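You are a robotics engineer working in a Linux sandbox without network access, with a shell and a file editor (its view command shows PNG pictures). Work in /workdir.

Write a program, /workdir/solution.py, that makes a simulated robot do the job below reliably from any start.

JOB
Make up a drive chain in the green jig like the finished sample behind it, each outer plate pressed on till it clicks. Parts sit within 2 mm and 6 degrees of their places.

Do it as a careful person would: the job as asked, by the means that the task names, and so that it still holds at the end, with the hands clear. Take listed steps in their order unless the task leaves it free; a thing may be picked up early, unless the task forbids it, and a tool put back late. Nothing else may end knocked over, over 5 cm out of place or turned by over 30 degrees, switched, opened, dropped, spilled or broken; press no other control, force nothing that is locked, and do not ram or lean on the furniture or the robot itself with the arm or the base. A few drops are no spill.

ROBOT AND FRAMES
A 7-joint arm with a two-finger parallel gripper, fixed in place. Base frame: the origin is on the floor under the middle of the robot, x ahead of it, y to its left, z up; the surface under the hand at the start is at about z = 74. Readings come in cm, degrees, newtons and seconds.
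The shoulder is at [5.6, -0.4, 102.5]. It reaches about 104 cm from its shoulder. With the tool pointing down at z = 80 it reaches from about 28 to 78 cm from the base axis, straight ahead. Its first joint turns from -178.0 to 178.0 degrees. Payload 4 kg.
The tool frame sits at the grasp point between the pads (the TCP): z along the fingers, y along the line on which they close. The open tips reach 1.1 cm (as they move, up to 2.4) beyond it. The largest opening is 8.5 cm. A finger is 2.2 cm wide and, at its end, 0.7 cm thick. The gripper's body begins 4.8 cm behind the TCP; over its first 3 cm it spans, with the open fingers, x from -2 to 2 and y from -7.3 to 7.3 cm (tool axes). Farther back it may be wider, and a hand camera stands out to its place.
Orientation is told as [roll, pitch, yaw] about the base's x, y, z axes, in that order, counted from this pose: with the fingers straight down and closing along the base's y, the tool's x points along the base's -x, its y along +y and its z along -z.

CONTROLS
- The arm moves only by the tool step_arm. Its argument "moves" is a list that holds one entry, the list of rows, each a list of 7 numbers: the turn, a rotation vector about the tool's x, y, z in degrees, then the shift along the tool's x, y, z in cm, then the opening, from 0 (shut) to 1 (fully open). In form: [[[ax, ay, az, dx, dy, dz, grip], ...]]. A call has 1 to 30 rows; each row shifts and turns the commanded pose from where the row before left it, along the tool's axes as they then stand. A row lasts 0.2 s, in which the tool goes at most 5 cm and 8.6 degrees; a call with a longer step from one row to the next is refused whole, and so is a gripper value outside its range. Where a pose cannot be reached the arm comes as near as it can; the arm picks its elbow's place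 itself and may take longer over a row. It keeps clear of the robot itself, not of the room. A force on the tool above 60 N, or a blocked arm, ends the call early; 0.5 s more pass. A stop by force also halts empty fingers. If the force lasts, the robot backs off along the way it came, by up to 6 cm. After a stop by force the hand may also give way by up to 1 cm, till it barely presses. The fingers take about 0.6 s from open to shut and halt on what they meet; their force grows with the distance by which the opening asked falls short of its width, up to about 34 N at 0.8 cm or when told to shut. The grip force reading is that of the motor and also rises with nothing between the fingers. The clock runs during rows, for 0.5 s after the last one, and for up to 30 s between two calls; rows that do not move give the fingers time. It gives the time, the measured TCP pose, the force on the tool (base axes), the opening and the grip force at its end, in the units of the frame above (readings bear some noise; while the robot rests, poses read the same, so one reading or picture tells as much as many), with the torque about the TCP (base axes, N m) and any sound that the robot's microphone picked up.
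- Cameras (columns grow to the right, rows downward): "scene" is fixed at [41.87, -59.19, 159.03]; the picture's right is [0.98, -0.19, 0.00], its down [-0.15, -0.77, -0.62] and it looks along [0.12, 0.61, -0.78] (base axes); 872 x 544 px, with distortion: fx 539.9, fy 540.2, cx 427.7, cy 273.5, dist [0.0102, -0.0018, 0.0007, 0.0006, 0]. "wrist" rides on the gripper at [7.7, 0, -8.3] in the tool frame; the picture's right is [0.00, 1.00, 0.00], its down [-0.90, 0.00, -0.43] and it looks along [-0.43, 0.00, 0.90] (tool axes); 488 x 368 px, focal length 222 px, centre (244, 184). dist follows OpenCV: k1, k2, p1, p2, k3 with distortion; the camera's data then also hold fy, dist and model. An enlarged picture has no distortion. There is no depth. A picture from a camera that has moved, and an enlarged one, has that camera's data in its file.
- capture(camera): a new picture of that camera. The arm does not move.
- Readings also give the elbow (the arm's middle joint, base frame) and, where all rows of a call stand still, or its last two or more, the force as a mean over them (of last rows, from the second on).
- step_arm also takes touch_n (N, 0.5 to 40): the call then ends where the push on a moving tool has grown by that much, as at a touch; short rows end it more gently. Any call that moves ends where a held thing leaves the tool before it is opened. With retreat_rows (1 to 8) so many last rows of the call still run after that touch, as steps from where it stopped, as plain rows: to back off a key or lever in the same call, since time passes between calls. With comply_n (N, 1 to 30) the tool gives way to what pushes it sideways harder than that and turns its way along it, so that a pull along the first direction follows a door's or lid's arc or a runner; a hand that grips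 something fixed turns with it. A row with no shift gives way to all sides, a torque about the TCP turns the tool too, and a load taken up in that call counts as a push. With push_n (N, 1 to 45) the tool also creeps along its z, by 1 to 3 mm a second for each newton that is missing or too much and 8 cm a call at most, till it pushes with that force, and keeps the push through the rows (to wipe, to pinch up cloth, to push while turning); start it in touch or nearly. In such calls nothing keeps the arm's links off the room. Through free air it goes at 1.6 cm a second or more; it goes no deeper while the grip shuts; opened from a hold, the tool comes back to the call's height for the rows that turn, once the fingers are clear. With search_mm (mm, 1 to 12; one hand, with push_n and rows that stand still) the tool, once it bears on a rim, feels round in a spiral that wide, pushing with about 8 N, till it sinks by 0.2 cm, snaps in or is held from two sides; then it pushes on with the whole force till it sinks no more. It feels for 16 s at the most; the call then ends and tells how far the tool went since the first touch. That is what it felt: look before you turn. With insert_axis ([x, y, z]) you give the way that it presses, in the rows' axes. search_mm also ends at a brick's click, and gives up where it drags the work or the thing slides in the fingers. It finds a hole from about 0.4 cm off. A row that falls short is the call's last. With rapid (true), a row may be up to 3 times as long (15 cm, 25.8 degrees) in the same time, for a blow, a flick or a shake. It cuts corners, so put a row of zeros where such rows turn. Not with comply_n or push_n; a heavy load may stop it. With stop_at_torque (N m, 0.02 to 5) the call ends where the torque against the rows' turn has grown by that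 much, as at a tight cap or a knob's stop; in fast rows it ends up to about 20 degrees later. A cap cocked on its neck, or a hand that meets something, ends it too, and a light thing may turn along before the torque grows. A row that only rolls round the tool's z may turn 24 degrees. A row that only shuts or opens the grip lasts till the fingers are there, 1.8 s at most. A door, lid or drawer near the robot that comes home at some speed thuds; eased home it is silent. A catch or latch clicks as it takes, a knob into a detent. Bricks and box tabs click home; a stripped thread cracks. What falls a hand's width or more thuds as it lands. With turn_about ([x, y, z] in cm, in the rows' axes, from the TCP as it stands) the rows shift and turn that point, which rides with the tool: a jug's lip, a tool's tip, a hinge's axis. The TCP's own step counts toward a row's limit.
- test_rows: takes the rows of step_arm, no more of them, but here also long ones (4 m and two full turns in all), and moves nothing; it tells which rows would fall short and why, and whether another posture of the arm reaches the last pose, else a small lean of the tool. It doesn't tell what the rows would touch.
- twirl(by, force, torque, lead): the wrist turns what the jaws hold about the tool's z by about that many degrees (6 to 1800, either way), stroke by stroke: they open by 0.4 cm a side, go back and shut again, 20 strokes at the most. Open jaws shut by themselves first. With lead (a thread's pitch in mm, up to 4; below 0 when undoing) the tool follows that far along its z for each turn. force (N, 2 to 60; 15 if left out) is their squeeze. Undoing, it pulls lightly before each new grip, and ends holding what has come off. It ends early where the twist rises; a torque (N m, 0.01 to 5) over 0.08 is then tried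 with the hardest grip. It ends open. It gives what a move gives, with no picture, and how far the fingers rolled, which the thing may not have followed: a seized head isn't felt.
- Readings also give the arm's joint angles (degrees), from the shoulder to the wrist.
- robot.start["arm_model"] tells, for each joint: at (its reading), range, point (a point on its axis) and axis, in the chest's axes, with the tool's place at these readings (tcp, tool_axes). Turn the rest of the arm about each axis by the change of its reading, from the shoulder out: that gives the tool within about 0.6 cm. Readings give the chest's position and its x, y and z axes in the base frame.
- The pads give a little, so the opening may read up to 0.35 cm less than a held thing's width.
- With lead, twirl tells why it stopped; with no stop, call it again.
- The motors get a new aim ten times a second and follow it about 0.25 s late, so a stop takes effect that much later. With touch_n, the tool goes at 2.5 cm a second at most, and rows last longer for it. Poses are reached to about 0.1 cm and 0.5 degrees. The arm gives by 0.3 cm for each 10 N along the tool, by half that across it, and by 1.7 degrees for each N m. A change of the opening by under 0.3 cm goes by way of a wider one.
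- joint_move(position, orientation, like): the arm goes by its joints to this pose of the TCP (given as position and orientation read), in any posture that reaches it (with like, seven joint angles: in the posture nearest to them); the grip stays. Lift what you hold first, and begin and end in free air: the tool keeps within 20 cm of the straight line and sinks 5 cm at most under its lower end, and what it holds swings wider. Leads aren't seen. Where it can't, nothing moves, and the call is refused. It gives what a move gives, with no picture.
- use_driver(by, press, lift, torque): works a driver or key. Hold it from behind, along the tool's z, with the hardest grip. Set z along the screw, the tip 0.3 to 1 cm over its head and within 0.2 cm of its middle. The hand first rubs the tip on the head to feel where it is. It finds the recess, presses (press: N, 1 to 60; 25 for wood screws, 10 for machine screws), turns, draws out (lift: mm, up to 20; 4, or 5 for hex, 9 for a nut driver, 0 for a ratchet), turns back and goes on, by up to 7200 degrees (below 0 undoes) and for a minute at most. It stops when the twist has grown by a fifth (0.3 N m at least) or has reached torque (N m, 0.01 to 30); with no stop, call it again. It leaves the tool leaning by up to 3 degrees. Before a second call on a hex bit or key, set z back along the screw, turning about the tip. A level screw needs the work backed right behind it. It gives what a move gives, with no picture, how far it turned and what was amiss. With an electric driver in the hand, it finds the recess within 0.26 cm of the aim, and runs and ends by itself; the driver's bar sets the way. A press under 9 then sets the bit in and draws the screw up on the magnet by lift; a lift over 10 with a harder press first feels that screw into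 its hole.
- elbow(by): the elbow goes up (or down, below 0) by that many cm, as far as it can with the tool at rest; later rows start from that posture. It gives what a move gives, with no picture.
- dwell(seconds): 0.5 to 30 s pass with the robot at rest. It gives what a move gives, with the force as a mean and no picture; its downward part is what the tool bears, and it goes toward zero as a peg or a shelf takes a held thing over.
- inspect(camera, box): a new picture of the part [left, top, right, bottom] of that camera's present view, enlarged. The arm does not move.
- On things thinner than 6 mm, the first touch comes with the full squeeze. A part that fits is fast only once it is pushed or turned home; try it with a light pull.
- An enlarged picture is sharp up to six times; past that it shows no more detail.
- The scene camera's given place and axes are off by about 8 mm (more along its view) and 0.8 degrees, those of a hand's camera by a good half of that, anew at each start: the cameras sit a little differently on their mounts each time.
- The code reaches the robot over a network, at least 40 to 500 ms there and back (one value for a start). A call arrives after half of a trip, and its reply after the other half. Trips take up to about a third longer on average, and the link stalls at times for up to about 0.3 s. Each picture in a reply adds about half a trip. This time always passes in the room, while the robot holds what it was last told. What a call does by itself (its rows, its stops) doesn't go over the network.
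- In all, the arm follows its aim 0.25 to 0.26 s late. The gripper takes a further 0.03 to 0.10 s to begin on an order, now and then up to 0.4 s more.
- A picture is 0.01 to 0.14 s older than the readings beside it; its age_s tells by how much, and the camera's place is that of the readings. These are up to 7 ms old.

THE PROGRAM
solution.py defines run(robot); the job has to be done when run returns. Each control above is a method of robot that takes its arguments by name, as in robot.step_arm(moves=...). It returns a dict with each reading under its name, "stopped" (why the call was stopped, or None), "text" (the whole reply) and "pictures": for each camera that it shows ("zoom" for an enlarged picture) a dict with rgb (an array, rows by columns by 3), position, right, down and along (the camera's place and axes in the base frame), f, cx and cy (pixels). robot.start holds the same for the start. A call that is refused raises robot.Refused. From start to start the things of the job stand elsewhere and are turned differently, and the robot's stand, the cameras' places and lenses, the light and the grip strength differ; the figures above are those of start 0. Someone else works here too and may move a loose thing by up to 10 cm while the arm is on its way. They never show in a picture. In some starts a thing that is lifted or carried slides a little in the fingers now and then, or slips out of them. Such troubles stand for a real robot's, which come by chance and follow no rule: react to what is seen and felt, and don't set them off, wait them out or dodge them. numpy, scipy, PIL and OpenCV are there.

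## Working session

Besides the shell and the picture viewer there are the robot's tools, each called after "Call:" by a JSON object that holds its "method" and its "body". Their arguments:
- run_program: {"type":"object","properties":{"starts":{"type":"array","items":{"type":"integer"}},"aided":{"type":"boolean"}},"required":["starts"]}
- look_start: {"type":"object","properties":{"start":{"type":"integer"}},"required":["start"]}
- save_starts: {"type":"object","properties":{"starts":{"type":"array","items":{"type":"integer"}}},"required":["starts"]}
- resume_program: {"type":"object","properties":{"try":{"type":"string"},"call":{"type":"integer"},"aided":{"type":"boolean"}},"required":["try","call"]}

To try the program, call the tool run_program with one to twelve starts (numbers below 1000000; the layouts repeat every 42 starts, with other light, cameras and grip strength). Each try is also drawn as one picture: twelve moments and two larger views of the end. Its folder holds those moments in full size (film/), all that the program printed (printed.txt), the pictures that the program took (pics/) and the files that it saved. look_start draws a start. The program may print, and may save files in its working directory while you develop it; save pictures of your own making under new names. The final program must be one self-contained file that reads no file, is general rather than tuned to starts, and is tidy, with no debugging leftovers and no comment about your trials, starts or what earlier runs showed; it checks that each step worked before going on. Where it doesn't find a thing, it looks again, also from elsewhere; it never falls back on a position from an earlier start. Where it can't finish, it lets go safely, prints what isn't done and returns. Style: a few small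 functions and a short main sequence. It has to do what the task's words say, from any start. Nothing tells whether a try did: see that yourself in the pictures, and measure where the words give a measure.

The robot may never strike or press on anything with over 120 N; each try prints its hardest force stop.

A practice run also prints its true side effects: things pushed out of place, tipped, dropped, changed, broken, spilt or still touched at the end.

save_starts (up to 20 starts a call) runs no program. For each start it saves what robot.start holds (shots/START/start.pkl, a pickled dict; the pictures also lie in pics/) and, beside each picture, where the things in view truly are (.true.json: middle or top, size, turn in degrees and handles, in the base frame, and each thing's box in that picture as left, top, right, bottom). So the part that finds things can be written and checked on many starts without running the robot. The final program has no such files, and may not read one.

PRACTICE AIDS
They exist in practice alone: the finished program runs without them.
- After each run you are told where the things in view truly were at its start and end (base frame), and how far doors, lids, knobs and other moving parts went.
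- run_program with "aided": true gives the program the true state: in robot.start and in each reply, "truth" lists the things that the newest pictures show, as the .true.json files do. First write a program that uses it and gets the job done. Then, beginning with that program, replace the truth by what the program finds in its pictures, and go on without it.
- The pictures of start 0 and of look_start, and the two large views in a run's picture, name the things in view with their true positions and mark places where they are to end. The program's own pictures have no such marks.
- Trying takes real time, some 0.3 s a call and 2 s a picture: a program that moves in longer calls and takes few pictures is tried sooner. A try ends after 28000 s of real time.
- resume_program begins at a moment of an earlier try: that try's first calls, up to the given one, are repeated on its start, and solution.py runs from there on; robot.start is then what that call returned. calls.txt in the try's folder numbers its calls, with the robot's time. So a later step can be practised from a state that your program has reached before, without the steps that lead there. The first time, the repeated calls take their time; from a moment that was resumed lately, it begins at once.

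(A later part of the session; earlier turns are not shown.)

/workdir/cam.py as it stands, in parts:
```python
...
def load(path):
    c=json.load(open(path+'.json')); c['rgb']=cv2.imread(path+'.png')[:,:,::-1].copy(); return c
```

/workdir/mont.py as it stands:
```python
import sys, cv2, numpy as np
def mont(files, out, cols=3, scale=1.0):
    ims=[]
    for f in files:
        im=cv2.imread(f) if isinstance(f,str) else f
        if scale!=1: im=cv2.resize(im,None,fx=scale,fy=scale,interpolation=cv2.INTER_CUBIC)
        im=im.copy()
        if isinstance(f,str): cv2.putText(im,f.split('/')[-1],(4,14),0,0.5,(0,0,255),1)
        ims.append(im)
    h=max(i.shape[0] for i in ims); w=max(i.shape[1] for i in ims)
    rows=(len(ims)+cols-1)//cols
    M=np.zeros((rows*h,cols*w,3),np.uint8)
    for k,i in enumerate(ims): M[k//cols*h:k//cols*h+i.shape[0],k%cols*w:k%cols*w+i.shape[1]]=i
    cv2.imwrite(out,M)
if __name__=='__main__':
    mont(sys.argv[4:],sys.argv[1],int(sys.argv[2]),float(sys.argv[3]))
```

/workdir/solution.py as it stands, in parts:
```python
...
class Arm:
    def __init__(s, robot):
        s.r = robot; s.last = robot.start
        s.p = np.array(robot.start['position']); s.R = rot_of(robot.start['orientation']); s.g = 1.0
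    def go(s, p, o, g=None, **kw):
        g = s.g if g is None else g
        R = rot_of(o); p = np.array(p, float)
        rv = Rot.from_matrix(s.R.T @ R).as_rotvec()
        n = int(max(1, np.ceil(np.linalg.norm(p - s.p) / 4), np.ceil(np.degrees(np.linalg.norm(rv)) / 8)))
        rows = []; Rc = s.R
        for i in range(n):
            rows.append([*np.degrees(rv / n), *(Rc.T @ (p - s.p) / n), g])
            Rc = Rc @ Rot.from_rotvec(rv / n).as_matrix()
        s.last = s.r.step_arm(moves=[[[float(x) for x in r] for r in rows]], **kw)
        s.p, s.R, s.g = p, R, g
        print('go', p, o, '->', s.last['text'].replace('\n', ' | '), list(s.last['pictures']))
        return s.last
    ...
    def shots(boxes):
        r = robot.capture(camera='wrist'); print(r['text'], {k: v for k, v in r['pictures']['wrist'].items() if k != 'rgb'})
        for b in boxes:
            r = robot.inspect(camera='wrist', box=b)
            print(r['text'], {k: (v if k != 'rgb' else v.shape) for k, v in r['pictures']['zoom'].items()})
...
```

View /workdir/v/a.png

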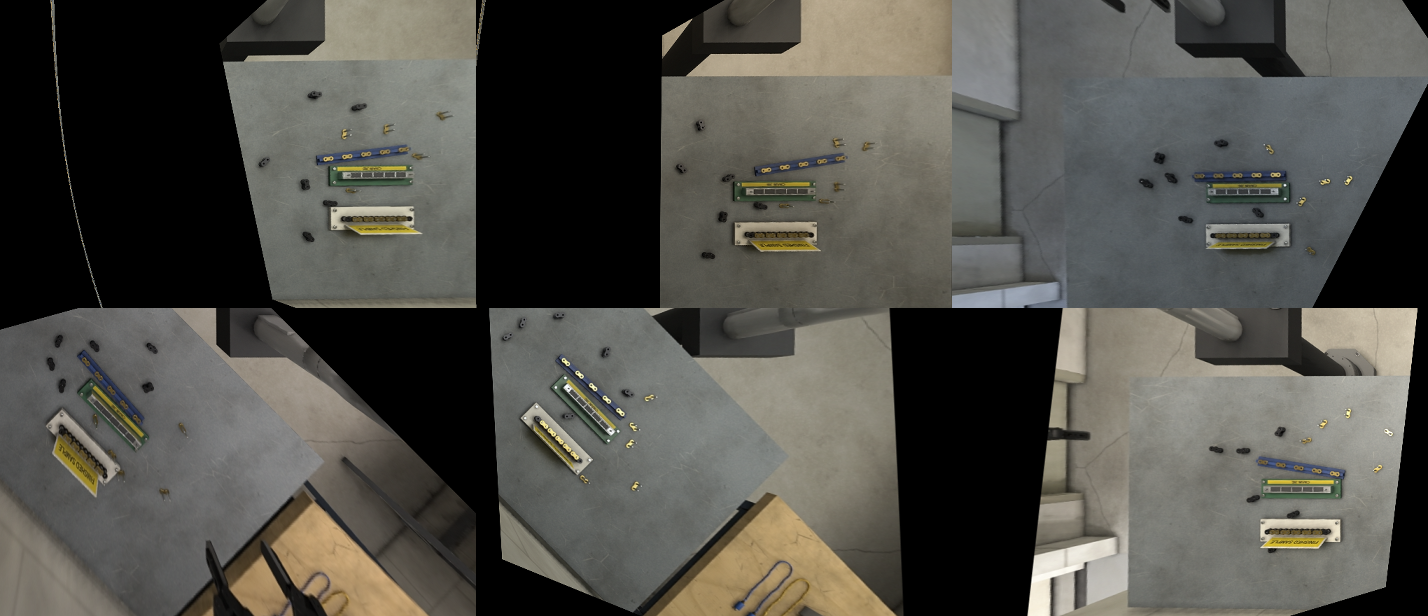

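```bash
cd /workdir; cat > lib0.py <<'EOF'
import numpy as np, pickle
from scipy.spatial.transform import Rotation as Rot
R0 = np.diag([-1.0, 1.0, -1.0])
def rot_of(o): return Rot.from_euler('xyz', o, degrees=True).as_matrix() @ R0
def pose(yaw, tilt=0.0, roll=0.0):
    return Rot.from_euler('z', yaw, degrees=True).as_matrix() @ R0 @ Rot.from_euler('YX', [tilt, roll], degrees=True).as_matrix()
def brief(r):
    t = r['text'].replace('\n', ' | ')
    return ' | '.join(x for x in t.split(' | ') if not x.startswith(('chest', 'elbow', 'joints allow')))
class Arm:
    def __init__(s, robot):
        s.r = robot; s.g = 1.0; s.note(robot.start); s.sync(); s.shots = []
    def note(s, r):
        s.last = r; s.mp = np.array(r['position']); s.mR = rot_of(r['orientation']); return r
    def sync(s): s.p, s.R = s.mp.copy(), s.mR.copy()
    def go(s, p, R=None, g=None, step=3.0, still=0, quiet=False, **kw):
        g = s.g if g is None else g
        R = s.R if R is None else R; p = np.array(p, float)
        rv = Rot.from_matrix(s.R.T @ R).as_rotvec()
        n = int(max(1, np.ceil(np.linalg.norm(p - s.p) / step), np.ceil(np.degrees(np.linalg.norm(rv)) / 8)))
        rows = []; Rc = s.R
        for i in range(n):
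            rows.append([*np.degrees(rv / n), *(Rc.T @ (p - s.p) / n), g])
            Rc = Rc @ Rot.from_rotvec(rv / n).as_matrix()
        rows += [[0] * 6 + [g]] * still
        for k in range(0, len(rows), 30):
            s.note(s.r.step_arm(moves=[[[float(x) for x in r] for r in rows[k:k + 30]]], **kw))
        s.p, s.R, s.g = p, R, g
        if not quiet: print('go', p.round(2), '->', brief(s.last), '| stopped', s.last['stopped'])
        if s.last['stopped'] or 'out of reach' in s.last['text']: s.sync()
        return s.last
    def err(s, p, R): return np.round(s.mp - p, 2), np.round(np.degrees(Rot.from_matrix(s.mR @ R.T).as_rotvec()), 2)
    def exact(s, p, R=None, g=None):
        R = s.R if R is None else R; p = np.array(p, float)
        s.go(p, R, g, still=3, quiet=True); e = [s.err(p, R)]
        for k in range(3):
            if np.abs(e[-1][0]).max() < 0.015 and np.abs(e[-1][1]).max() < 0.11: break
            s.sync(); s.go(p, R, still=2, quiet=True); e.append(s.err(p, R))
        print('exact', p.round(2), *[f'{a}{b}' for a, b in e], s.last['joint angles'])
    def shot(s, box=None, tag=''):
        r = s.r.capture(camera='wrist') if box is None else s.r.inspect(camera='wrist', box=box)
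        c = dict(r['pictures']['wrist' if box is None else 'zoom']); c['tag'] = tag
        c['tool'] = (s.mp.copy(), s.mR.copy()); c['grip'] = s.last['grip_width']; c['truth'] = r.get('truth'); c['box'] = box
        s.shots.append(c); return c
    def save(s): pickle.dump(s.shots, open('shots.pkl', 'wb'))
EOF
cat > e1.py <<'EOF'
def run(robot):
    a = Arm(robot)
    J = np.array([68.6, 0.5, 75.5])
    def view(target, yaw, dist, zoom=1, tilt=0, back=-5.0):
        R = pose(yaw, tilt)
        cam = np.array([7.7, 0, -8.34]); along = np.array([-0.43, 0, 0.903])
        p = np.array(target) - R @ (cam + dist * along)
        a.exact(p, R)
        w, h = 244 / zoom, 184 / zoom
        a.shot(None if zoom == 1 else [244 - w, 184 - h, 244 + w, 184 + h], f'{yaw} {target}')
    a.go([62, 0, 90], pose(0))
    for k in range(3):
        r = a.note(robot.dwell(seconds=0.5)); print(brief(r))
    view(J, 0, 22); view(J + [-1, -11, 0], 0, 16, 2); view(J + [-1, 11, 0], 0, 16, 2)
    view(J, -45, 20); view(J, -90, 22); view(J + [0, -11, 0], -90, 16, 2); view(J + [0, 11, 0], -90, 16, 2)
    view(J + [0, 0, 0], -90, 14, 4)
    view(J, -135, 20); view(J, -180, 22); view(J + [-1, -11, 0], -180, 16, 2); view(J + [-1, 11, 0], -180, 16, 2)
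    view(J, -225, 20); view(J, -270, 22); view(J + [0, -11, 0], -270, 16, 2); view(J + [0, 11, 0], -270, 16, 2)
    view([60.5, -1.9, 75.4], -270, 15, 4)
    view([51.2, -2, 75], -251, 15, 4); view([55.1, -8.2, 75], -210, 15, 4); view([51.2, -2, 75], -161, 15, 4)
    view([55.1, -8.2, 75], -120, 15, 4); view([60.5, -1.9, 75.4], -90, 15, 4)
    r = robot.inspect(camera='scene', box=[330, 120, 620, 380])
    a.save()
EOF
cat lib0.py e1.py > solution.py
```

```text
(no output)
```

Call:
{"method": "run_program", "body": {"starts": [0]}}

```text
start 0: the program ran to its end; ended at 179 s after 115 calls; force stops 0; side effects: none; picture: runs/004_start0/film.png
truly, at the start (base frame, cm): pin link middle [52.1, 9.7, 75.1], turned -7.0 degrees; pin link middle [75.8, -2.2, 75.1], turned 140.0 degrees; pin link middle [51.2, -2.0, 75.1], turned -161.0 degrees; pin link middle [54.6, 34.0, 75.1], turned 133.0 degrees; pin link middle [47.6, 15.1, 75.1], turned 104.0 degrees; roller link middle [55.1, -8.2, 74.7], turned -120.0 degrees; roller link middle [75.6, -8.6, 74.7], turned -156.0 degrees; roller link middle [84.6, -16.0, 74.7], turned -7.0 degrees; roller link middle [47.4, -19.2, 74.7], turned -156.0 degrees; roller link middle [49.6, -33.7, 74.7], turned -177.0 degrees; roller link middle [74.5, 14.5, 74.7], turned 141.0 degrees; outer plate middle [60.3, 11.3, 75.3], turned -89.0 degrees; outer plate middle [60.4, 4.7, 75.3], turned -89.0 degrees; outer plate middle [60.5, -1.9, 75.3], turned -89.0 degrees; outer plate middle [60.7, -8.5, 75.3], turned -89.0 degrees; outer plate middle [60.8, -15.1, 75.3], turned -89.0 degrees
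truly, at the end (base frame, cm): pin link middle [52.1, 9.7, 75.1], turned -7.0 degrees; pin link middle [75.8, -2.2, 75.1], turned 140.0 degrees; pin link middle [51.2, -2.0, 75.1], turned -161.0 degrees; pin link middle [47.6, 15.1, 75.1], turned 104.0 degrees; roller link middle [55.1, -8.2, 74.7], turned -120.0 degrees; roller link middle [75.6, -8.6, 74.7], turned -156.0 degrees; roller link middle [84.6, -16.0, 74.7], turned -7.0 degrees; roller link middle [47.4, -19.2, 74.7], turned -156.0 degrees; roller link middle [49.6, -33.7, 74.7], turned -177.0 degrees; roller link middle [74.5, 14.5, 74.7], turned 141.0 degrees; outer plate middle [60.3, 11.3, 75.3], turned -89.0 degrees; outer plate middle [60.4, 4.7, 75.3], turned -89.0 degrees; outer plate middle [60.5, -1.9, 75.3], turned -89.0 degrees; outer plate middle [60.7, -8.5, 75.3], turned -89.0 degrees; outer plate middle [60.8, -15.1, 75.3], turned -89.0 degrees; plate rail middle [60.5, -1.9, 74.6], turned -89.0 degrees
 0.4  0.1] [-0.05 -0.03  0.  ][ 0.1 -0.2 -0.4] [-29.4, 62.4, -47.7, 63.4, 43.9, 70.8, -15.4]
exact [66.78 11.5  81.61] [-0.08 -0.02  0.01][ 0.1 -0.2 -0.4] [0.04 0.07 0.02][ 0.1 -0.2  0.1] [ 0.04 -0.05  0.01][0.2 0.3 0.1] [ 0.03 -0.05  0.04][-0.4 -0.1  0.1] [-8.2, 62.5, -47.3, 62.5, 43.9, 71.4, -35.3]
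exact [69.24 -0.14 85.22] [ 0.12 -0.03  0.06][-0.14  0.   -0.  ] [-0.1   0.01 -0.02][-0.14  0.   -0.  ] [ 0.   -0.   -0.02][-0.14  0.   -0.  ] [ 0.   -0.01 -0.01][ 0.28 -0.14 -0.  ] [-15.6, 59.4, -40.0, 56.5, 34.8, 74.2, -63.1]
exact [68.6  -1.26 87.03] [-0.05 -0.08  0.  ][ 0.2 -0.1  0.1] [ 0.07 -0.   -0.14][ 0.1 -0.1  0.1] [-0.01  0.01  0.09][-0.1  0.1 -0.2] [ 0.01 -0.02 -0.08][-0.1  0.2 -0.2] [-13.8, 55.7, -31.7, 56.9, 26.9, 73.8, -103.7]
exact [68.6  -9.68 81.61] [-0.09  0.04  0.16][-0.1  0.2 -0.2] [ 0.01  0.01 -0.04][-0.1  0.1  0.3] [ 0.07 -0.03 -0.06][ 0.1 -0.2 -0. ] [ 0.06 -0.05  0.04][ 0.1 -0.2 -0. ] [-21.6, 59.9, -31.4, 58.4, 28.9, 68.2, -96.9]
exact [68.6  12.32 81.61] [0.01 0.05 0.06][ 0.2 -0.2 -0. ] [ 0.01 -0.05  0.02][-0.1  0.1 -0. ] [ 0.01 -0.04 -0.06][-0.1  0.1 -0. ] [-0.05  0.09  0.04][-0.1  0.1 -0. ] [-0.6, 60.3, -30.1, 56.8, 27.8, 69.2, -116.1]
exact [60.5  -0.65 80.6 ] [-0.19 -0.   -0.16][ 0.1  0.  -0. ] [ 0.06  0.06 -0.01][ 0.  0. -0.] [ 0.05 -0.06  0.08][ 0.  0. -0.] [ 0.06  0.05 -0.01][ 0.  0. -0.] [-17.5, 50.6, -30.6, 82.6, 28.8, 54.7, -110.7]
exact [50.79 -0.82 80.2 ] [-0.19  0.17 -0.14][-0.19 -0.06 -0.3 ] [0.09 0.02 0.06][-0.09 -0.03  0.1 ] [ 0.08 -0.03  0.05][0.28 0.1  0.2 ] [ 0.09 -0.03  0.05][0.28 0.1  0.2 ] [-24.2, 43.2, -35.2, 103.6, 33.9, 44.3, -99.6]
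exact [54.02 -7.57 80.2 ] [-0.04  0.01  0.11][ 0.04 -0.14 -0.1 ] [ 0.05 -0.02  0.  ][ 0.04 -0.14 -0.1 ] [ 0.   -0.03  0.05][ 0.11  0.4  -0.1 ] [ 0.02 -0.01  0.02][ 0.04 -0.14  0.4 ] [-36.4, 50.6, -46.3, 95.8, 44.1, 53.3, -56.8]
exact [50.02 -2.41 80.2 ] [ 0.12  0.1  -0.16][-0.13  0.06  0.2 ] [ 0.03  0.02 -0.03][-0.13  0.06  0.2 ] [-0.13 -0.06  0.06][ 0.32 -0.31 -0.2 ] [ 0.01 -0.04 -0.06][-0.25 -0.19 -0.2 ] [-37.6, 52.0, -56.8, 105.2, 54.2, 54.7, -25.4]
exact [54.48 -9.28 80.2 ] [ 0.16 -0.17  0.14][-0.17  0.1   0.1 ] [-0.05 -0.03 -0.08][-0.17  0.1   0.1 ] [-0.12  0.07  0.08][ 0.09 -0.05 -0.2 ] [ 0.   -0.05 -0.05][ 0.09 -0.05 -0.2 ] [-44.9, 60.6, -63.9, 93.9, 59.2, 65.3, 24.6]
exact [60.5  -3.15 80.6 ] [-0.04 -0.07 -0.09][0.2 0.1 0. ] [-0.04  0.04  0.02][-0.2 -0.1 -0.1] [ 0.07  0.01 -0.01][-0.2 -0.1 -0.1] [-0.02 -0.05  0.02][ 0.3 -0.2 -0.1] [-34.8, 66.7, -68.8, 82.1, 62.8, 73.7, 51.0]
```

```bash
cd /workdir; ls runs/004_start0 ; cut -c1-260 runs/004_start0/printed.txt | head -14
```

```text
calls.txt
film
film.png
pics
printed.txt
shots.pkl
solution.py
go [62.  0. 90.] -> time: 2.4 | position: [62.02, -0.12, 89.97] | orientation: [0.1, 0.2, 0.0] | force: [0.0, 1.0, -0.8] | wrist_torque: [-0.06, -0.02, -0.05] | grip_width: 8.53 | grip_force: 0.0 | joint angles: [-30.6, 63.5, -77.8, 72.4, 61.0, 87.5, 141.7] | 
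time: 3.8 | position: [62.04, -0.16, 89.96] | orientation: [0.0, -0.1, -0.1] | force: [0.1, 0.2, -0.2] | mean force: [-0.27, 0.13, 0.08] | wrist_torque: [-0.02, 0.04, -0.04] | grip_width: 8.53 | grip_force: 0.3 | joint angles: [-30.7, 63.5, -77.8, 72.7, 61.1, 
time: 5.2 | position: [62.04, -0.16, 89.95] | orientation: [0.0, -0.1, -0.1] | force: [-0.2, 1.4, 0.9] | mean force: [0.17, -0.04, 0.0] | wrist_torque: [0.02, -0.05, -0.02] | grip_width: 8.53 | grip_force: 0.0 | joint angles: [-30.7, 63.5, -77.8, 72.7, 61.1, 8
time: 6.6 | position: [62.04, -0.16, 89.95] | orientation: [0.0, -0.1, -0.1] | force: [-0.9, 0.2, -0.7] | mean force: [-0.02, -0.04, 0.13] | wrist_torque: [-0.02, 0.0, 0.03] | grip_width: 8.53 | grip_force: 0.2 | joint angles: [-30.7, 63.5, -77.8, 72.7, 61.1, 
exact [66.84  0.5  87.03] [ 0.04 -0.17 -0.07][-0.  -0.1 -0.1] [-0.02  0.08  0.07][-0.  -0.1 -0.1] [-0.01  0.07 -0.06][ 0.   0.  -0.1] [0.02 0.01 0.08][-0.   0.2  0.2] [-24.7, 68.5, -75.4, 61.5, 64.1, 88.4, 146.6]
exact [ 68.42 -10.5   81.61] [ 0.06 -0.06  0.14][-0.   0.2  0.2] [0.09 0.05 0.05][-0.   0.2  0.2] [-0.01  0.01 -0.1 ][-0.  -0.1 -0.1] [-0.04  0.03  0.1 ][-0.  -0.1 -0.1] [-32.6, 73.7, -73.1, 58.0, 67.3, 84.8, 157.9]
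exact [68.42 11.5  81.61] [-0.24  0.17 -0.31][-0.  -0.1 -0.1] [ 0.02 -0.04  0.09][-0.  -0.1 -0.1] [ 0.01 -0.04  0.09][ 0.  -0.1  0.4] [ 0.05  0.06 -0.02][-0.  -0.1 -0.1] [-12.1, 73.7, -72.3, 57.3, 66.7, 84.6, 138.4]
exact [67.96  1.14 85.22] [ 0.15 -0.12  0.11][ 0.14  0.14 -0.2 ] [-0.01 -0.07 -0.08][ 0.14  0.14 -0.1 ] [-0.01  0.15  0.05][-0.21 -0.07  0.1 ] [-0.04  0.03 -0.09][-0.21 -0.07  0.1 ] [-22.3, 67.9, -68.5, 60.1, 60.3, 83.9, 103.2]
exact [68.6   2.26 87.03] [-0.14  0.03  0.04][-0.2  0.2 -0. ] [-0.03 -0.01  0.04][ 0.2 -0.4 -0. ] [ 0.08  0.   -0.05][-0.2  0.2 -0. ] [-0.01  0.   -0.05][0.3 0.1 0. ] [-19.5, 65.2, -63.8, 56.4, 54.7, 84.1, 60.8]
exact [ 68.6  -11.32  81.61] [-0.12 -0.08  0.06][0.3 0.1 0. ] [0.12 0.   0.08][-0.2  0.2 -0. ] [-0.03 -0.08 -0.11][ 0.2 -0.4 -0. ] [0.02 0.06 0.02][-0.2  0.2 -0. ] [-30.9, 69.8, -62.3, 56.6, 57.7, 80.2, 72.2]
exact [68.6  10.68 81.61] [-0.07 -0.12 -0.11][-0.2  0.2 -0. ] [ 0.02  0.07 -0.05][0.3 0.1 0. ] [0.08 0.12 0.04][-0.3 -0.3  0. ] [-0.03 -0.1  -0.04][0.3 0.1 0. ] [-11.4, 69.2, -61.0, 57.4, 56.1, 78.9, 52.8]
exact [68.6  -1.18 79.8 ] [ 0.23 -0.07 -0.07][0.2 0.1 0. ] [-0.03  0.02  0.05][-0.3  0.2 -0. ] [-0.05  0.01  0.04][ 0.1 -0.4 -0. ] [-0.04  0.11  0.04][0.2 0.1 0. ] [-23.2, 70.1, -61.5, 60.8, 57.8, 77.0, 61.3]
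exact [69.24  1.14 85.22] [-0.07  0.19 -0.18][0.14 0.14 0.1 ] [-0.11 -0.03  0.02][0.14 0.14 0.1 ] [ 0.   -0.01  0.07][-0.21 -0.07  0.  ] [ 0.01 -0.02 -0.04][-0.21  0.07  0.  ] [-18.4, 64.3, -55.7, 56.0, 49.3, 79.9, 19.2]
exact [70.36  0.5  87.03] [ 0.03 -0.06  0.14][ 0.1  0.1 -0.1] [ 0.02  0.03 -0.11][ 0.1  0.1 -0.1] [-0.06  0.01  0.02][-0.3 -0.2 -0.1] [0.03 0.01 0.  ][-0.3 -0.2 -0.1] [-15.6, 62.0, -48.3, 51.1, 42.2, 80.6, -20.6]
```

```bash
cd /workdir; python3 -c "
import pickle, numpy as np
from mont import mont
S=pickle.load(open('runs/004_start0/shots.pkl','rb'))
for i,c in enumerate(S):
    p,R=c['tool']
    print(i,c['tag'],c['f'],c['cx'],c['cy'],np.round(R.T@(c['position']-p),3),np.round(R.T@c['along'],4),np.round(R.T@c['right'],4))
mont([S[i]['rgb'][:,:,::-1] for i in (5,7,16,17,18,19)],'v/a.png',3,1)
"
```

```text
0 0 [68.6  0.5 75.5] 221.7 244.0 184.0 [ 7.729 -0.033 -8.353] [-4.296e-01 -5.000e-04  9.030e-01] [-2.e-04  1.e+00  4.e-04]
1 0 [ 67.6 -10.5  75.5] 443.5 244.0 184.0 [ 7.695 -0.033 -8.333] [-0.4293 -0.0012  0.9032] [-1.2e-03  1.0e+00  8.0e-04]
2 0 [67.6 11.5 75.5] 443.5 244.0 184.0 [ 7.725 -0.014 -8.353] [-0.429  -0.001   0.9033] [-9.e-04  1.e+00  7.e-04]
3 -45 [68.6  0.5 75.5] 221.7 244.0 184.0 [ 7.714 -0.036 -8.347] [-0.4304 -0.0011  0.9026] [-0.      1.      0.0013]
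4 -90 [68.6  0.5 75.5] 221.7 244.0 184.0 [ 7.674 -0.035 -8.32 ] [-0.4318 -0.0011  0.902 ] [-6.e-04  1.e+00  1.e-03]
5 -90 [ 68.6 -10.5  75.5] 443.5 244.0 184.0 [ 7.681 -0.039 -8.297] [-4.315e-01 -8.000e-04  9.021e-01] [-6.e-04  1.e+00  6.e-04]
6 -90 [68.6 11.5 75.5] 443.5 244.0 184.0 [ 7.734 -0.045 -8.33 ] [-4.318e-01 -7.000e-04  9.020e-01] [-1.e-03  1.e+00  3.e-04]
7 -90 [68.6  0.5 75.5] 886.9 244.0 184.0 [ 7.669 -0.025 -8.343] [-0.4307 -0.0016  0.9025] [-0.0011  1.      0.0012]
8 -135 [68.6  0.5 75.5] 221.7 244.0 184.0 [ 7.643 -0.021 -8.367] [-4.308e-01  8.000e-04  9.024e-01] [-6.0e-04  1.0e+00 -1.2e-03]
9 -180 [68.6  0.5 75.5] 221.7 244.0 184.0 [ 7.669  0.03  -8.323] [-4.318e-01 -1.000e-04  9.020e-01] [-0.  1.  0.]
10 -180 [ 67.6 -10.5  75.5] 443.5 244.0 184.0 [ 7.719 -0.018 -8.353] [-4.313e-01  3.000e-04  9.022e-01] [-1.e-04  1.e+00 -2.e-04]
11 -180 [67.6 11.5 75.5] 443.5 244.0 184.0 [ 7.645 -0.019 -8.327] [-4.312e-01  3.000e-04  9.023e-01] [ 2.e-04  1.e+00 -1.e-04]
12 -225 [68.6  0.5 75.5] 221.7 244.0 184.0 [ 7.686  0.034 -8.334] [-0.4306  0.0013  0.9026] [-1.0e-04  1.0e+00 -1.5e-03]
13 -270 [68.6  0.5 75.5] 221.7 244.0 184.0 [ 7.695  0.052 -8.356] [-4.293e-01 -4.000e-04  9.032e-01] [-9.e-04  1.e+00 -1.e-04]
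14 -270 [ 68.6 -10.5  75.5] 443.5 244.0 184.0 [ 7.695  0.011 -8.334] [-0.4303 -0.      0.9027] [-4.e-04  1.e+00 -2.e-04]
15 -270 [68.6 11.5 75.5] 443.5 244.0 184.0 [ 7.715  0.035 -8.337] [-4.294e-01  5.000e-04  9.032e-01] [-0.0012  1.     -0.0011]
16 -270 [60.5, -1.9, 75.4] 886.9 244.0 184.0 [ 7.73  0.01 -8.33] [-0.4302  0.001   0.9027] [-6.0e-04  1.0e+00 -1.3e-03]
17 -251 [51.2, -2, 75] 886.9 244.0 184.0 [ 7.689  0.024 -8.35 ] [-0.4292  0.0011  0.9032] [-9.0e-04  1.0e+00 -1.5e-03]
18 -210 [55.1, -8.2, 75] 886.9 244.0 184.0 [ 7.693  0.04  -8.317] [-4.311e-01  8.000e-04  9.022e-01] [-7.000e-04  9.999e-01 -1.300e-03]
19 -161 [51.2, -2, 75] 886.9 244.0 184.0 [ 7.627e+00 -6.000e-03 -8.327e+00] [-4.305e-01  1.000e-04  9.026e-01] [3.000e-04 9.999e-01 1.000e-04]
20 -120 [55.1, -8.2, 75] 886.9 244.0 184.0 [ 7.664e+00  2.000e-03 -8.347e+00] [-4.315e-01 -8.000e-04  9.021e-01] [-1.000e-03  9.999e-01  4.000e-04]
21 -90 [60.5, -1.9, 75.4] 886.9 244.0 184.0 [ 7.674e+00 -4.000e-03 -8.360e+00] [-4.312e-01 -8.000e-04  9.022e-01] [6.0e-04 1.0e+00 1.2e-03]
```

View /workdir/v/a.png

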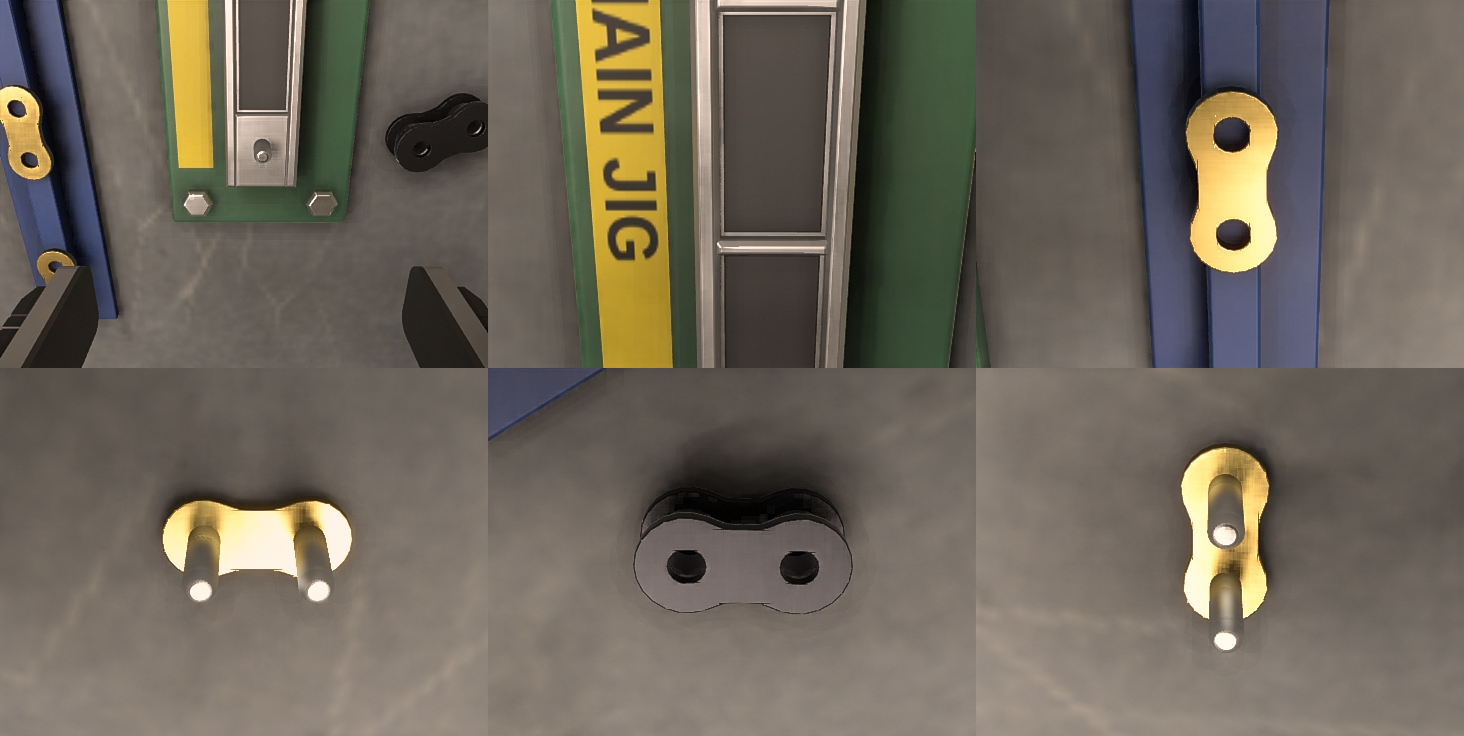

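```bash
cd /workdir; cat > ba.py <<'EOF'
import pickle, numpy as np, cv2, sys
from scipy.spatial.transform import Rotation as Rot
from scipy.optimize import least_squares
from scipy.ndimage import map_coordinates, gaussian_filter1d
S=pickle.load(open('runs/004_start0/shots.pkl','rb'))
a=np.radians(25.5)
MR=np.array([[0,1,0],[-np.cos(a),0,-np.sin(a)],[-np.sin(a),0,np.cos(a)]]).T
MP=np.array([7.69,0,-8.34])
def campose(c,mode):
    Rc=np.array([c['right'],c['down'],c['along']]).T; Rc=Rot.from_matrix(Rc).as_matrix(); pc=np.array(c['position'])
    p,R=c['tool']
    if mode=='cam': return pc,Rc
    if mode=='tool': return p+R@MP,R@MR
    if mode=='toolp': return p+Rc@MR.T@MP,Rc
    if mode=='avg': return (pc+p+Rc@MR.T@MP)/2,Rc
def proj(c,m,P,mode):
    pc,Rc=campose(c,mode)
    pc=pc+Rc@m[:3]; Rc=Rc@Rot.from_rotvec(m[3:6]).as_matrix()
    q=(P-pc)@Rc
    return q[:,:2]/q[:,2:]*c['f']*(1+m[6])+[c['cx']-0.5+m[7],c['cy']-0.5+m[8]], q[:,2]
def label(j):
    x,y,z,th,L,W=j
    t=np.linspace(-.98,.98,60); s=np.linspace(-.7,.7,12)
    pts=np.r_[np.c_[t*L/2,0*t+W/2],np.c_[t*L/2,0*t-W/2],np.c_[0*s+L/2,s*W/2],np.c_[0*s-L/2,s*W/2]]
    n=np.r_[[[0,1]]*60,[[0,-1]]*60,[[1,0]]*12,[[-1,0]]*12]
    R=np.array([[np.cos(th),-np.sin(th)],[np.sin(th),np.cos(th)]])
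    return np.c_[pts@R.T+[x,y],np.full(len(pts),z)], np.c_[n@R.T,np.zeros(len(pts))]
def find(c,m,P,N,reach,mode):
    uv,d=proj(c,m,P,mode); T=np.cross(N,[0,0,1])
    t=proj(c,m,P+.01*T,mode)[0]-uv; n=np.c_[t[:,1],-t[:,0]]; n/=np.linalg.norm(n,axis=1)[:,None]
    n*=np.sign(((proj(c,m,P+.01*N,mode)[0]-uv)*n).sum(1))[:,None]
    r=max(3,reach*c['f']/d.mean()); k=np.arange(-r,r+.01,.25)
    q=uv[:,None]+k[None,:,None]*n[:,None]
    im=c['rgb'].astype(float); Y=im@[.3,.59,.11]
    pr=map_coordinates(Y,[q[...,1],q[...,0]],order=1,cval=np.nan)
    ye=map_coordinates(im[...,0]-im[...,2],[q[...,1],q[...,0]],order=1,cval=np.nan)
    g=-gaussian_filter1d(pr,3,axis=1,order=1); gy=-gaussian_filter1d(ye,4,axis=1,order=1)
    g=np.nan_to_num(g); gy=np.nan_to_num(gy)
    i=np.clip((g*(gy>2.5)).argmax(1),1,len(k)-2); ar=np.arange(len(i))
    off=.5*(g[ar,i-1]-g[ar,i+1])/(g[ar,i-1]-2*g[ar,i]+g[ar,i+1]-1e-9)
    ok=(gy[ar,i]>5)&(g[ar,i]>3)&(np.abs(off)<1)&np.isfinite(pr).all(1)
    return uv+(k[i]+off*.25)[:,None]*n,n,ok
if __name__=='__main__':
  for mode in ('tool','toolp','avg','cam'):
    x=np.r_[np.zeros(9),66.2,0.7,74.5,np.pi/2,24,1.2]
    free=[0,1,2,3,4,5,9,10,11,12,13,14]+[int(k) for k in sys.argv[1:]]
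    for reach in (1,.8,.4,.15,.1):
        obs=[find(c,x[:9],*label(x[9:]),reach,mode) for c in S[:16]]
        def res(v,split=False):
            xx=x.copy(); xx[free]=v; P=label(xx[9:])[0]; out=[]
            for c,(uv,n,ok) in zip(S,obs):
                u,d=proj(c,xx[:9],P,mode); out.append((((u-uv)*n).sum(1)*d/c['f'])[ok])
            return out if split else np.concatenate(out)
        x[free]=least_squares(res,x[free],loss='soft_l1',f_scale=.02,x_scale='jac').x
    print(mode,np.round(x[:3],3),np.degrees(x[3:6]).round(3),x[6:9].round(4),x[9:].round(3),'rms',np.sqrt(np.mean(np.clip(res(x[free]),-.1,.1)**2)).round(4))
    print('  ',[f'{np.median(r)*100:.1f}/{np.median(abs(r-np.median(r)))*100:.1f}' for r in res(x[free],True)])
  np.save('m0.npy',x)
EOF
python3 ba.py; python3 ba.py 6 7 8
```

```text
tool [-0.156 -0.316  0.257] [ 0.23  -0.097  0.025] [0. 0. 0.] [66.607  1.992 74.23   1.57  24.006  1.321] rms 0.0147
   ['-0.6/1.0', '0.9/0.9', '0.2/0.5', '-0.4/0.6', '-0.5/1.1', '0.0/0.4', '1.0/1.1', '0.8/0.2', '-1.0/0.7', '-1.1/1.4', '-0.7/0.5', '1.0/0.7', '1.1/0.6', '-0.1/0.8', '0.6/0.5', '0.6/0.5']
toolp [-0.168 -0.622  0.904] [ 0.232 -0.062 -0.01 ] [0. 0. 0.] [66.598  1.977 73.511  1.57  24.005  1.322] rms 0.015
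   ['-0.6/0.9', '0.8/0.5', '0.0/1.0', '-0.5/0.7', '-0.7/1.1', '0.1/0.4', '0.6/0.8', '0.9/0.5', '-0.0/0.8', '-1.8/1.2', '-0.9/0.6', '1.1/0.4', '0.6/0.6', '-0.0/1.1', '0.4/0.6', '0.5/0.7']
avg [-0.153 -0.373  0.396] [ 0.248 -0.092 -0.046] [0. 0. 0.] [66.579  1.968 74.073  1.571 24.009  1.322] rms 0.0141
   ['-0.4/0.8', '0.7/0.3', '-0.3/1.1', '-0.5/0.8', '-0.6/0.9', '0.7/0.5', '0.5/0.3', '0.8/0.1', '-0.7/0.9', '-1.5/1.2', '0.2/0.6', '0.7/0.3', '0.5/0.6', '0.2/1.0', '0.4/0.6', '0.7/0.5']
cam [-0.138 -0.112 -0.136] [ 0.267 -0.121 -0.079] [0. 0. 0.] [66.559  1.96  74.659  1.571 24.014  1.323] rms 0.0151
   ['-0.4/0.8', '0.7/0.5', '-0.6/0.8', '-0.5/0.9', '-0.3/1.0', '1.3/0.4', '0.3/0.6', '0.8/0.6', '-1.6/0.9', '-1.3/1.2', '1.3/0.6', '0.5/0.3', '0.1/0.8', '0.3/0.9', '1.0/1.0', '0.7/0.6']
tool [-0.15  -0.097 -0.072] [ 0.327 -0.141  0.021] [-0.004  -0.1281 -0.1501] [66.608  1.991 74.688  1.57  24.004  1.321] rms 0.0146
   ['-0.6/1.0', '1.1/0.9', '0.4/0.4', '-0.3/0.6', '-0.5/1.2', '0.1/0.5', '1.1/1.2', '1.0/0.3', '-1.1/0.6', '-1.0/1.4', '-0.7/0.6', '1.1/0.6', '0.9/0.6', '0.0/0.8', '0.6/0.6', '0.6/0.5']
toolp [-0.16  -0.428  0.636] [ 0.357 -0.115 -0.015] [-0.004  -0.1475 -0.2271] [66.6    1.977 73.902  1.57  24.005  1.322] rms 0.0148
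   ['-0.6/0.9', '1.0/0.7', '0.3/0.7', '-0.4/0.5', '-0.8/1.0', '0.3/0.5', '0.8/0.9', '1.0/0.6', '-0.1/0.6', '-1.8/1.1', '-0.8/0.6', '1.3/0.3', '0.3/0.6', '-0.0/1.2', '0.2/0.7', '0.6/0.5']
avg [-0.145 -0.24   0.191] [ 0.311 -0.141 -0.05 ] [-0.0021 -0.1342 -0.1087] [66.58   1.968 74.35   1.571 24.008  1.322] rms 0.014
   ['-0.4/0.8', '0.8/0.4', '-0.1/1.0', '-0.4/0.6', '-0.5/0.9', '0.9/0.5', '0.6/0.4', '0.9/0.2', '-0.8/0.8', '-1.5/1.2', '0.2/0.7', '0.9/0.3', '0.3/0.6', '0.2/0.9', '0.2/0.7', '0.7/0.5']
cam [-0.13  -0.038 -0.277] [ 0.275 -0.167 -0.084] [-0.0003 -0.1159 -0.007 ] [66.559  1.96  74.825  1.571 24.014  1.323] rms 0.015
   ['-0.3/0.8', '0.7/0.4', '-0.5/0.8', '-0.4/0.7', '-0.4/1.1', '1.3/0.3', '0.3/0.5', '0.8/0.5', '-1.5/0.8', '-1.1/1.1', '1.2/0.7', '0.6/0.2', '0.1/0.7', '0.4/1.0', '0.9/1.1', '0.7/0.6']
```

```bash
cd /workdir; cat > g1.py <<'EOF'
from ba import *
from mont import mont
x=np.load('m0.npy')
x=np.r_[-0.138,-0.14,-0.076,np.radians([0.25,-0.1,-0.05]),0,0,0,66.58,1.968,74.6,np.pi/2,24.008,1.322]
free=[0,1,2,3,4,5,9,10,12]
mode='avg'
for reach in (.3,.1):
    obs=[find(c,x[:9],*label(x[9:]),reach,mode) for c in S[:16]]
    def res(v):
        xx=x.copy(); xx[free]=v; P=label(xx[9:])[0]; out=[]
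        for c,(uv,n,ok) in zip(S,obs):
            u,d=proj(c,xx[:9],P,mode); out.append((((u-uv)*n).sum(1)*d/c['f'])[ok])
        return np.concatenate(out)
    x[free]=least_squares(res,x[free],loss='soft_l1',f_scale=.02,x_scale='jac').x
print(x.round(4)); np.save('m1.npy',x)
def orth(c,o,th,hx,hy,z,res):
    u=np.arange(-hx,hx,res)+res/2; v=np.arange(-hy,hy,res)+res/2
    U,V=np.meshgrid(u,v)
    P=np.stack([o[0]+U*np.cos(th)-V*np.sin(th),o[1]+U*np.sin(th)+V*np.cos(th),np.full_like(U,z)],-1)
    q=proj(c,x[:9],P.reshape(-1,3),mode)[0].reshape(U.shape+(2,)).astype(np.float32)
    return cv2.remap(c['rgb'],q[...,0],q[...,1],cv2.INTER_CUBIC)
def grid(im,hx,hy,res):
    im=im[:,:,::-1].copy()
    for k in np.arange(-20,20,.5):
        i=int((k+hx)/res); j=int((k+hy)/res); l=14 if k%1==0 else 7
        cv2.line(im,(i,0),(i,l),(0,0,255)); cv2.line(im,(0,j),(l,j),(0,0,255))
        if k%1==0: cv2.putText(im,'%d'%k,(i+2,24),0,.4,(0,0,255)); cv2.putText(im,'%d'%k,(16,j+4),0,.4,(0,0,255))
    return im
if __name__=='__main__':
    ims=[]
    for i in (1,10,5,14):
        ims.append(grid(orth(S[i],(69,1.968-10),np.pi/2,3.5,2,75.8,.01),3.5,2,.01))
    mont(ims,'v/a.png',2)
EOF
python3 g1.py
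```

```text
[-1.54200e-01 -1.44200e-01 -7.80000e-02  4.40000e-03 -1.50000e-03
 -7.00000e-04  0.00000e+00  0.00000e+00  0.00000e+00  6.65796e+01
  1.96880e+00  7.46000e+01  1.57050e+00  2.40080e+01  1.32200e+00]
```

View /workdir/v/a.png

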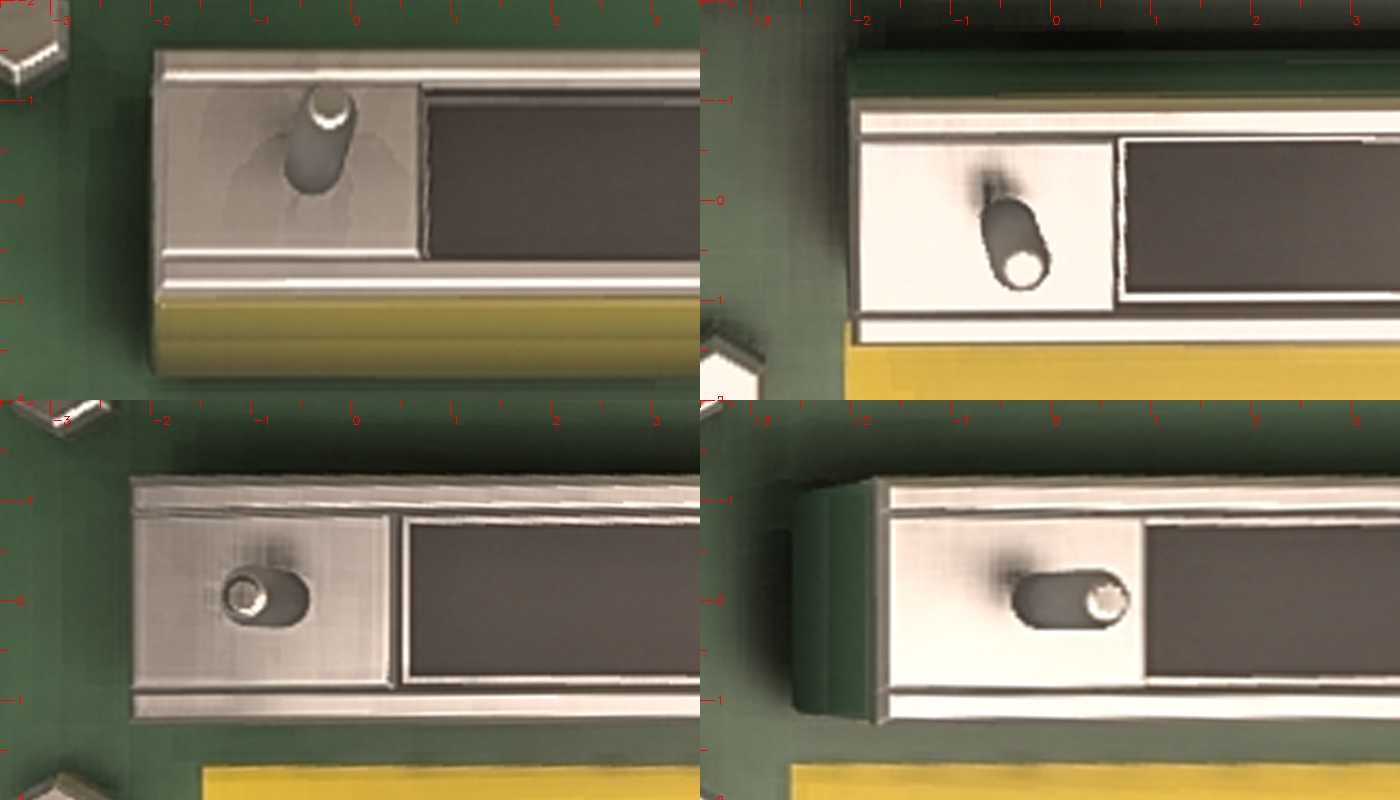

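```bash
cd /workdir; cat > e2.py <<'EOF'
def run(robot):
    a = Arm(robot)
    def show(t): print(t, a.err(a.p, a.R), a.last['joint angles'])
    a.go([60, -20, 84], pose(-90), 0.2, still=3); show('start')
    for ax in range(3):
        for s in [1] * 6 + [-1] * 6:
            d = np.zeros(3); d[ax] = 0.04 * s
            a.go(a.p + d, quiet=True, still=1); show(f'ax{ax} {s:+d}')
    def rows(ps, Rs=None):
        out = []; p, R = a.p, a.R
        for k, q in enumerate(ps):
            Q = R if Rs is None else Rs[k]
            out.append([*np.degrees(Rot.from_matrix(R.T @ Q).as_rotvec()), *(R.T @ (q - p)), a.g]); p, R = q, Q
        a.note(robot.step_arm(moves=[[[float(x) for x in r] for r in out]])); a.p, a.R = p, R
    rng = np.random.default_rng(0); P = a.p.copy(); R = a.R.copy()
    for k in range(5):
        a.go(P + rng.normal(size=3) * 2, R, quiet=True); a.go(P, R, quiet=True, still=2); show('plain')
    for k in range(5):
        a.go(P + rng.normal(size=3) * 2, R, quiet=True); a.go(P + [0, 0, 2], R, quiet=True); a.go(P, R, quiet=True, still=2); show('from above')
    for k in range(5):
        a.go(P + rng.normal(size=3) * 2, R, quiet=True); a.go(P, R, quiet=True)
        n = 20; amp = [(1 - i / n) * (-1) ** (i // 2) for i in range(n + 1)]
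        rows([P + np.array([.25, .25, .25]) * s for s in amp], [R @ Rot.from_rotvec(np.radians([.6, .6, .6]) * s).as_matrix() for s in amp]); show('dither')
    for g in (0.0, 0.07, 0.2, 0.3, 0.5, 1.0):
        a.go([60, -24, 77.5], R, g, still=4, quiet=True)
        a.go([60, -24, 74.5], R, step=0.12, touch_n=3)
        r = a.note(robot.dwell(seconds=0.5)); print(g, r['position'], r['mean force'], r['grip_width'])
        a.sync(); a.go(a.p + [0, 0, 2], quiet=True)
EOF
cat lib0.py e2.py > solution.py
```

```text
(no output)
```

Call:
{"method": "run_program", "body": {"starts": [0]}}

```text
start 0: the program ran to its end; ended at 172 s after 101 calls; force stops 0; side effects: none; picture: runs/005_start0/film.png
truly, at the start (base frame, cm): pin link middle [52.1, 9.7, 75.1], turned -7.0 degrees; pin link middle [75.8, -2.2, 75.1], turned 140.0 degrees; pin link middle [51.2, -2.0, 75.1], turned -161.0 degrees; pin link middle [54.6, 34.0, 75.1], turned 133.0 degrees; pin link middle [47.6, 15.1, 75.1], turned 104.0 degrees; roller link middle [55.1, -8.2, 74.7], turned -120.0 degrees; roller link middle [75.6, -8.6, 74.7], turned -156.0 degrees; roller link middle [84.6, -16.0, 74.7], turned -7.0 degrees; roller link middle [47.4, -19.2, 74.7], turned -156.0 degrees; roller link middle [49.6, -33.7, 74.7], turned -177.0 degrees; roller link middle [74.5, 14.5, 74.7], turned 141.0 degrees; outer plate middle [60.3, 11.3, 75.3], turned -89.0 degrees; outer plate middle [60.4, 4.7, 75.3], turned -89.0 degrees; outer plate middle [60.5, -1.9, 75.3], turned -89.0 degrees; outer plate middle [60.7, -8.5, 75.3], turned -89.0 degrees; outer plate middle [60.8, -15.1, 75.3], turned -89.0 degrees
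truly, at the end (base frame, cm): pin link middle [54.6, 34.0, 75.1], turned 133.0 degrees; pin link middle [47.6, 15.1, 75.1], turned 104.0 degrees; roller link middle [55.1, -8.2, 74.7], turned -120.0 degrees; roller link middle [84.6, -16.0, 74.7], turned -7.0 degrees; roller link middle [47.4, -19.2, 74.7], turned -156.0 degrees; roller link middle [49.6, -33.7, 74.7], turned -177.0 degrees; roller link middle [74.5, 14.5, 74.7], turned 141.0 degrees; outer plate middle [60.3, 11.3, 75.3], turned -89.0 degrees; outer plate middle [60.8, -15.1, 75.3], turned -89.0 degrees; plate rail middle [60.5, -1.9, 74.6], turned -89.0 degrees
24.   74.5] -> time: 143.6 | position: [60.04, -24.05, 76.43] | orientation: [0.0, 0.2, -90.2] | force: [-0.1, -0.6, 0.7] | wrist_torque: [0.0, 0.02, 0.02] | grip_width: 1.67 | grip_force: 0.0 | joint angles: [-48.1, 67.6, -55.0, 71.8, 55.0, 67.3, 80.4] | stopped in row 11: the force on the tool changed by as much as was asked; the commanded pose now lies on the row's line, as far along as the tool got | stopped stopped in row 11: the force on the tool changed by as much as was asked; the commanded pose now lies on the row's line, as far along as the tool got
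0.2 [60.05, -24.05, 76.44] [-0.03, 0.13, 0.08] 1.67
go [ 60.  -24.   74.5] -> time: 151.3 | position: [59.98, -23.95, 76.38] | orientation: [0.1, 0.2, -89.8] | force: [-0.4, 0.2, 1.6] | wrist_torque: [0.0, -0.03, -0.05] | grip_width: 2.6 | grip_force: 0.3 | joint angles: [-48.0, 67.4, -54.6, 72.1, 54.6, 66.9, 80.9] | stopped in row 12: the force on the tool changed by as much as was asked; the commanded pose now lies on the row's line, as far along as the tool got | stopped stopped in row 12: the force on the tool changed by as much as was asked; the commanded pose now lies on the row's line, as far along as the tool got
0.3 [60.0, -23.95, 76.39] [-0.06, -0.12, 0.37] 2.6
go [ 60.  -24.   74.5] -> time: 159.5 | position: [59.99, -24.04, 76.21] | orientation: [0.0, -0.2, -89.7] | force: [-0.6, 0.5, 0.2] | wrist_torque: [0.02, 0.01, 0.02] | grip_width: 4.31 | grip_force: 0.1 | joint angles: [-47.6, 67.1, -53.7, 72.2, 54.4, 66.4, 80.9] | stopped in row 15: the force on the tool changed by as much as was asked; the commanded pose now lies on the row's line, as far along as the tool got | stopped stopped in row 15: the force on the tool changed by as much as was asked; the commanded pose now lies on the row's line, as far along as the tool got
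0.5 [59.92, -23.93, 76.19] [0.18, 0.1, 0.08] 4.31
go [ 60.  -24.   74.5] -> time: 169.3 | position: [60.07, -24.03, 75.08] | orientation: [0.0, 0.2, -90.5] | force: [0.3, 0.5, 0.2] | wrist_torque: [-0.02, 0.0, -0.02] | grip_width: 8.5 | grip_force: 0.1 | joint angles: [-47.3, 67.9, -52.5, 72.0, 53.9, 65.1, 80.7] | stopped in row 22: the force on the tool changed by as much as was asked; the commanded pose now lies on the row's line, as far along as the tool got | stopped stopped in row 22: the force on the tool changed by as much as was asked; the commanded pose now lies on the row's line, as far along as the tool got
1.0 [60.07, -24.03, 75.09] [0.07, 0.16, 0.39] 8.5
```

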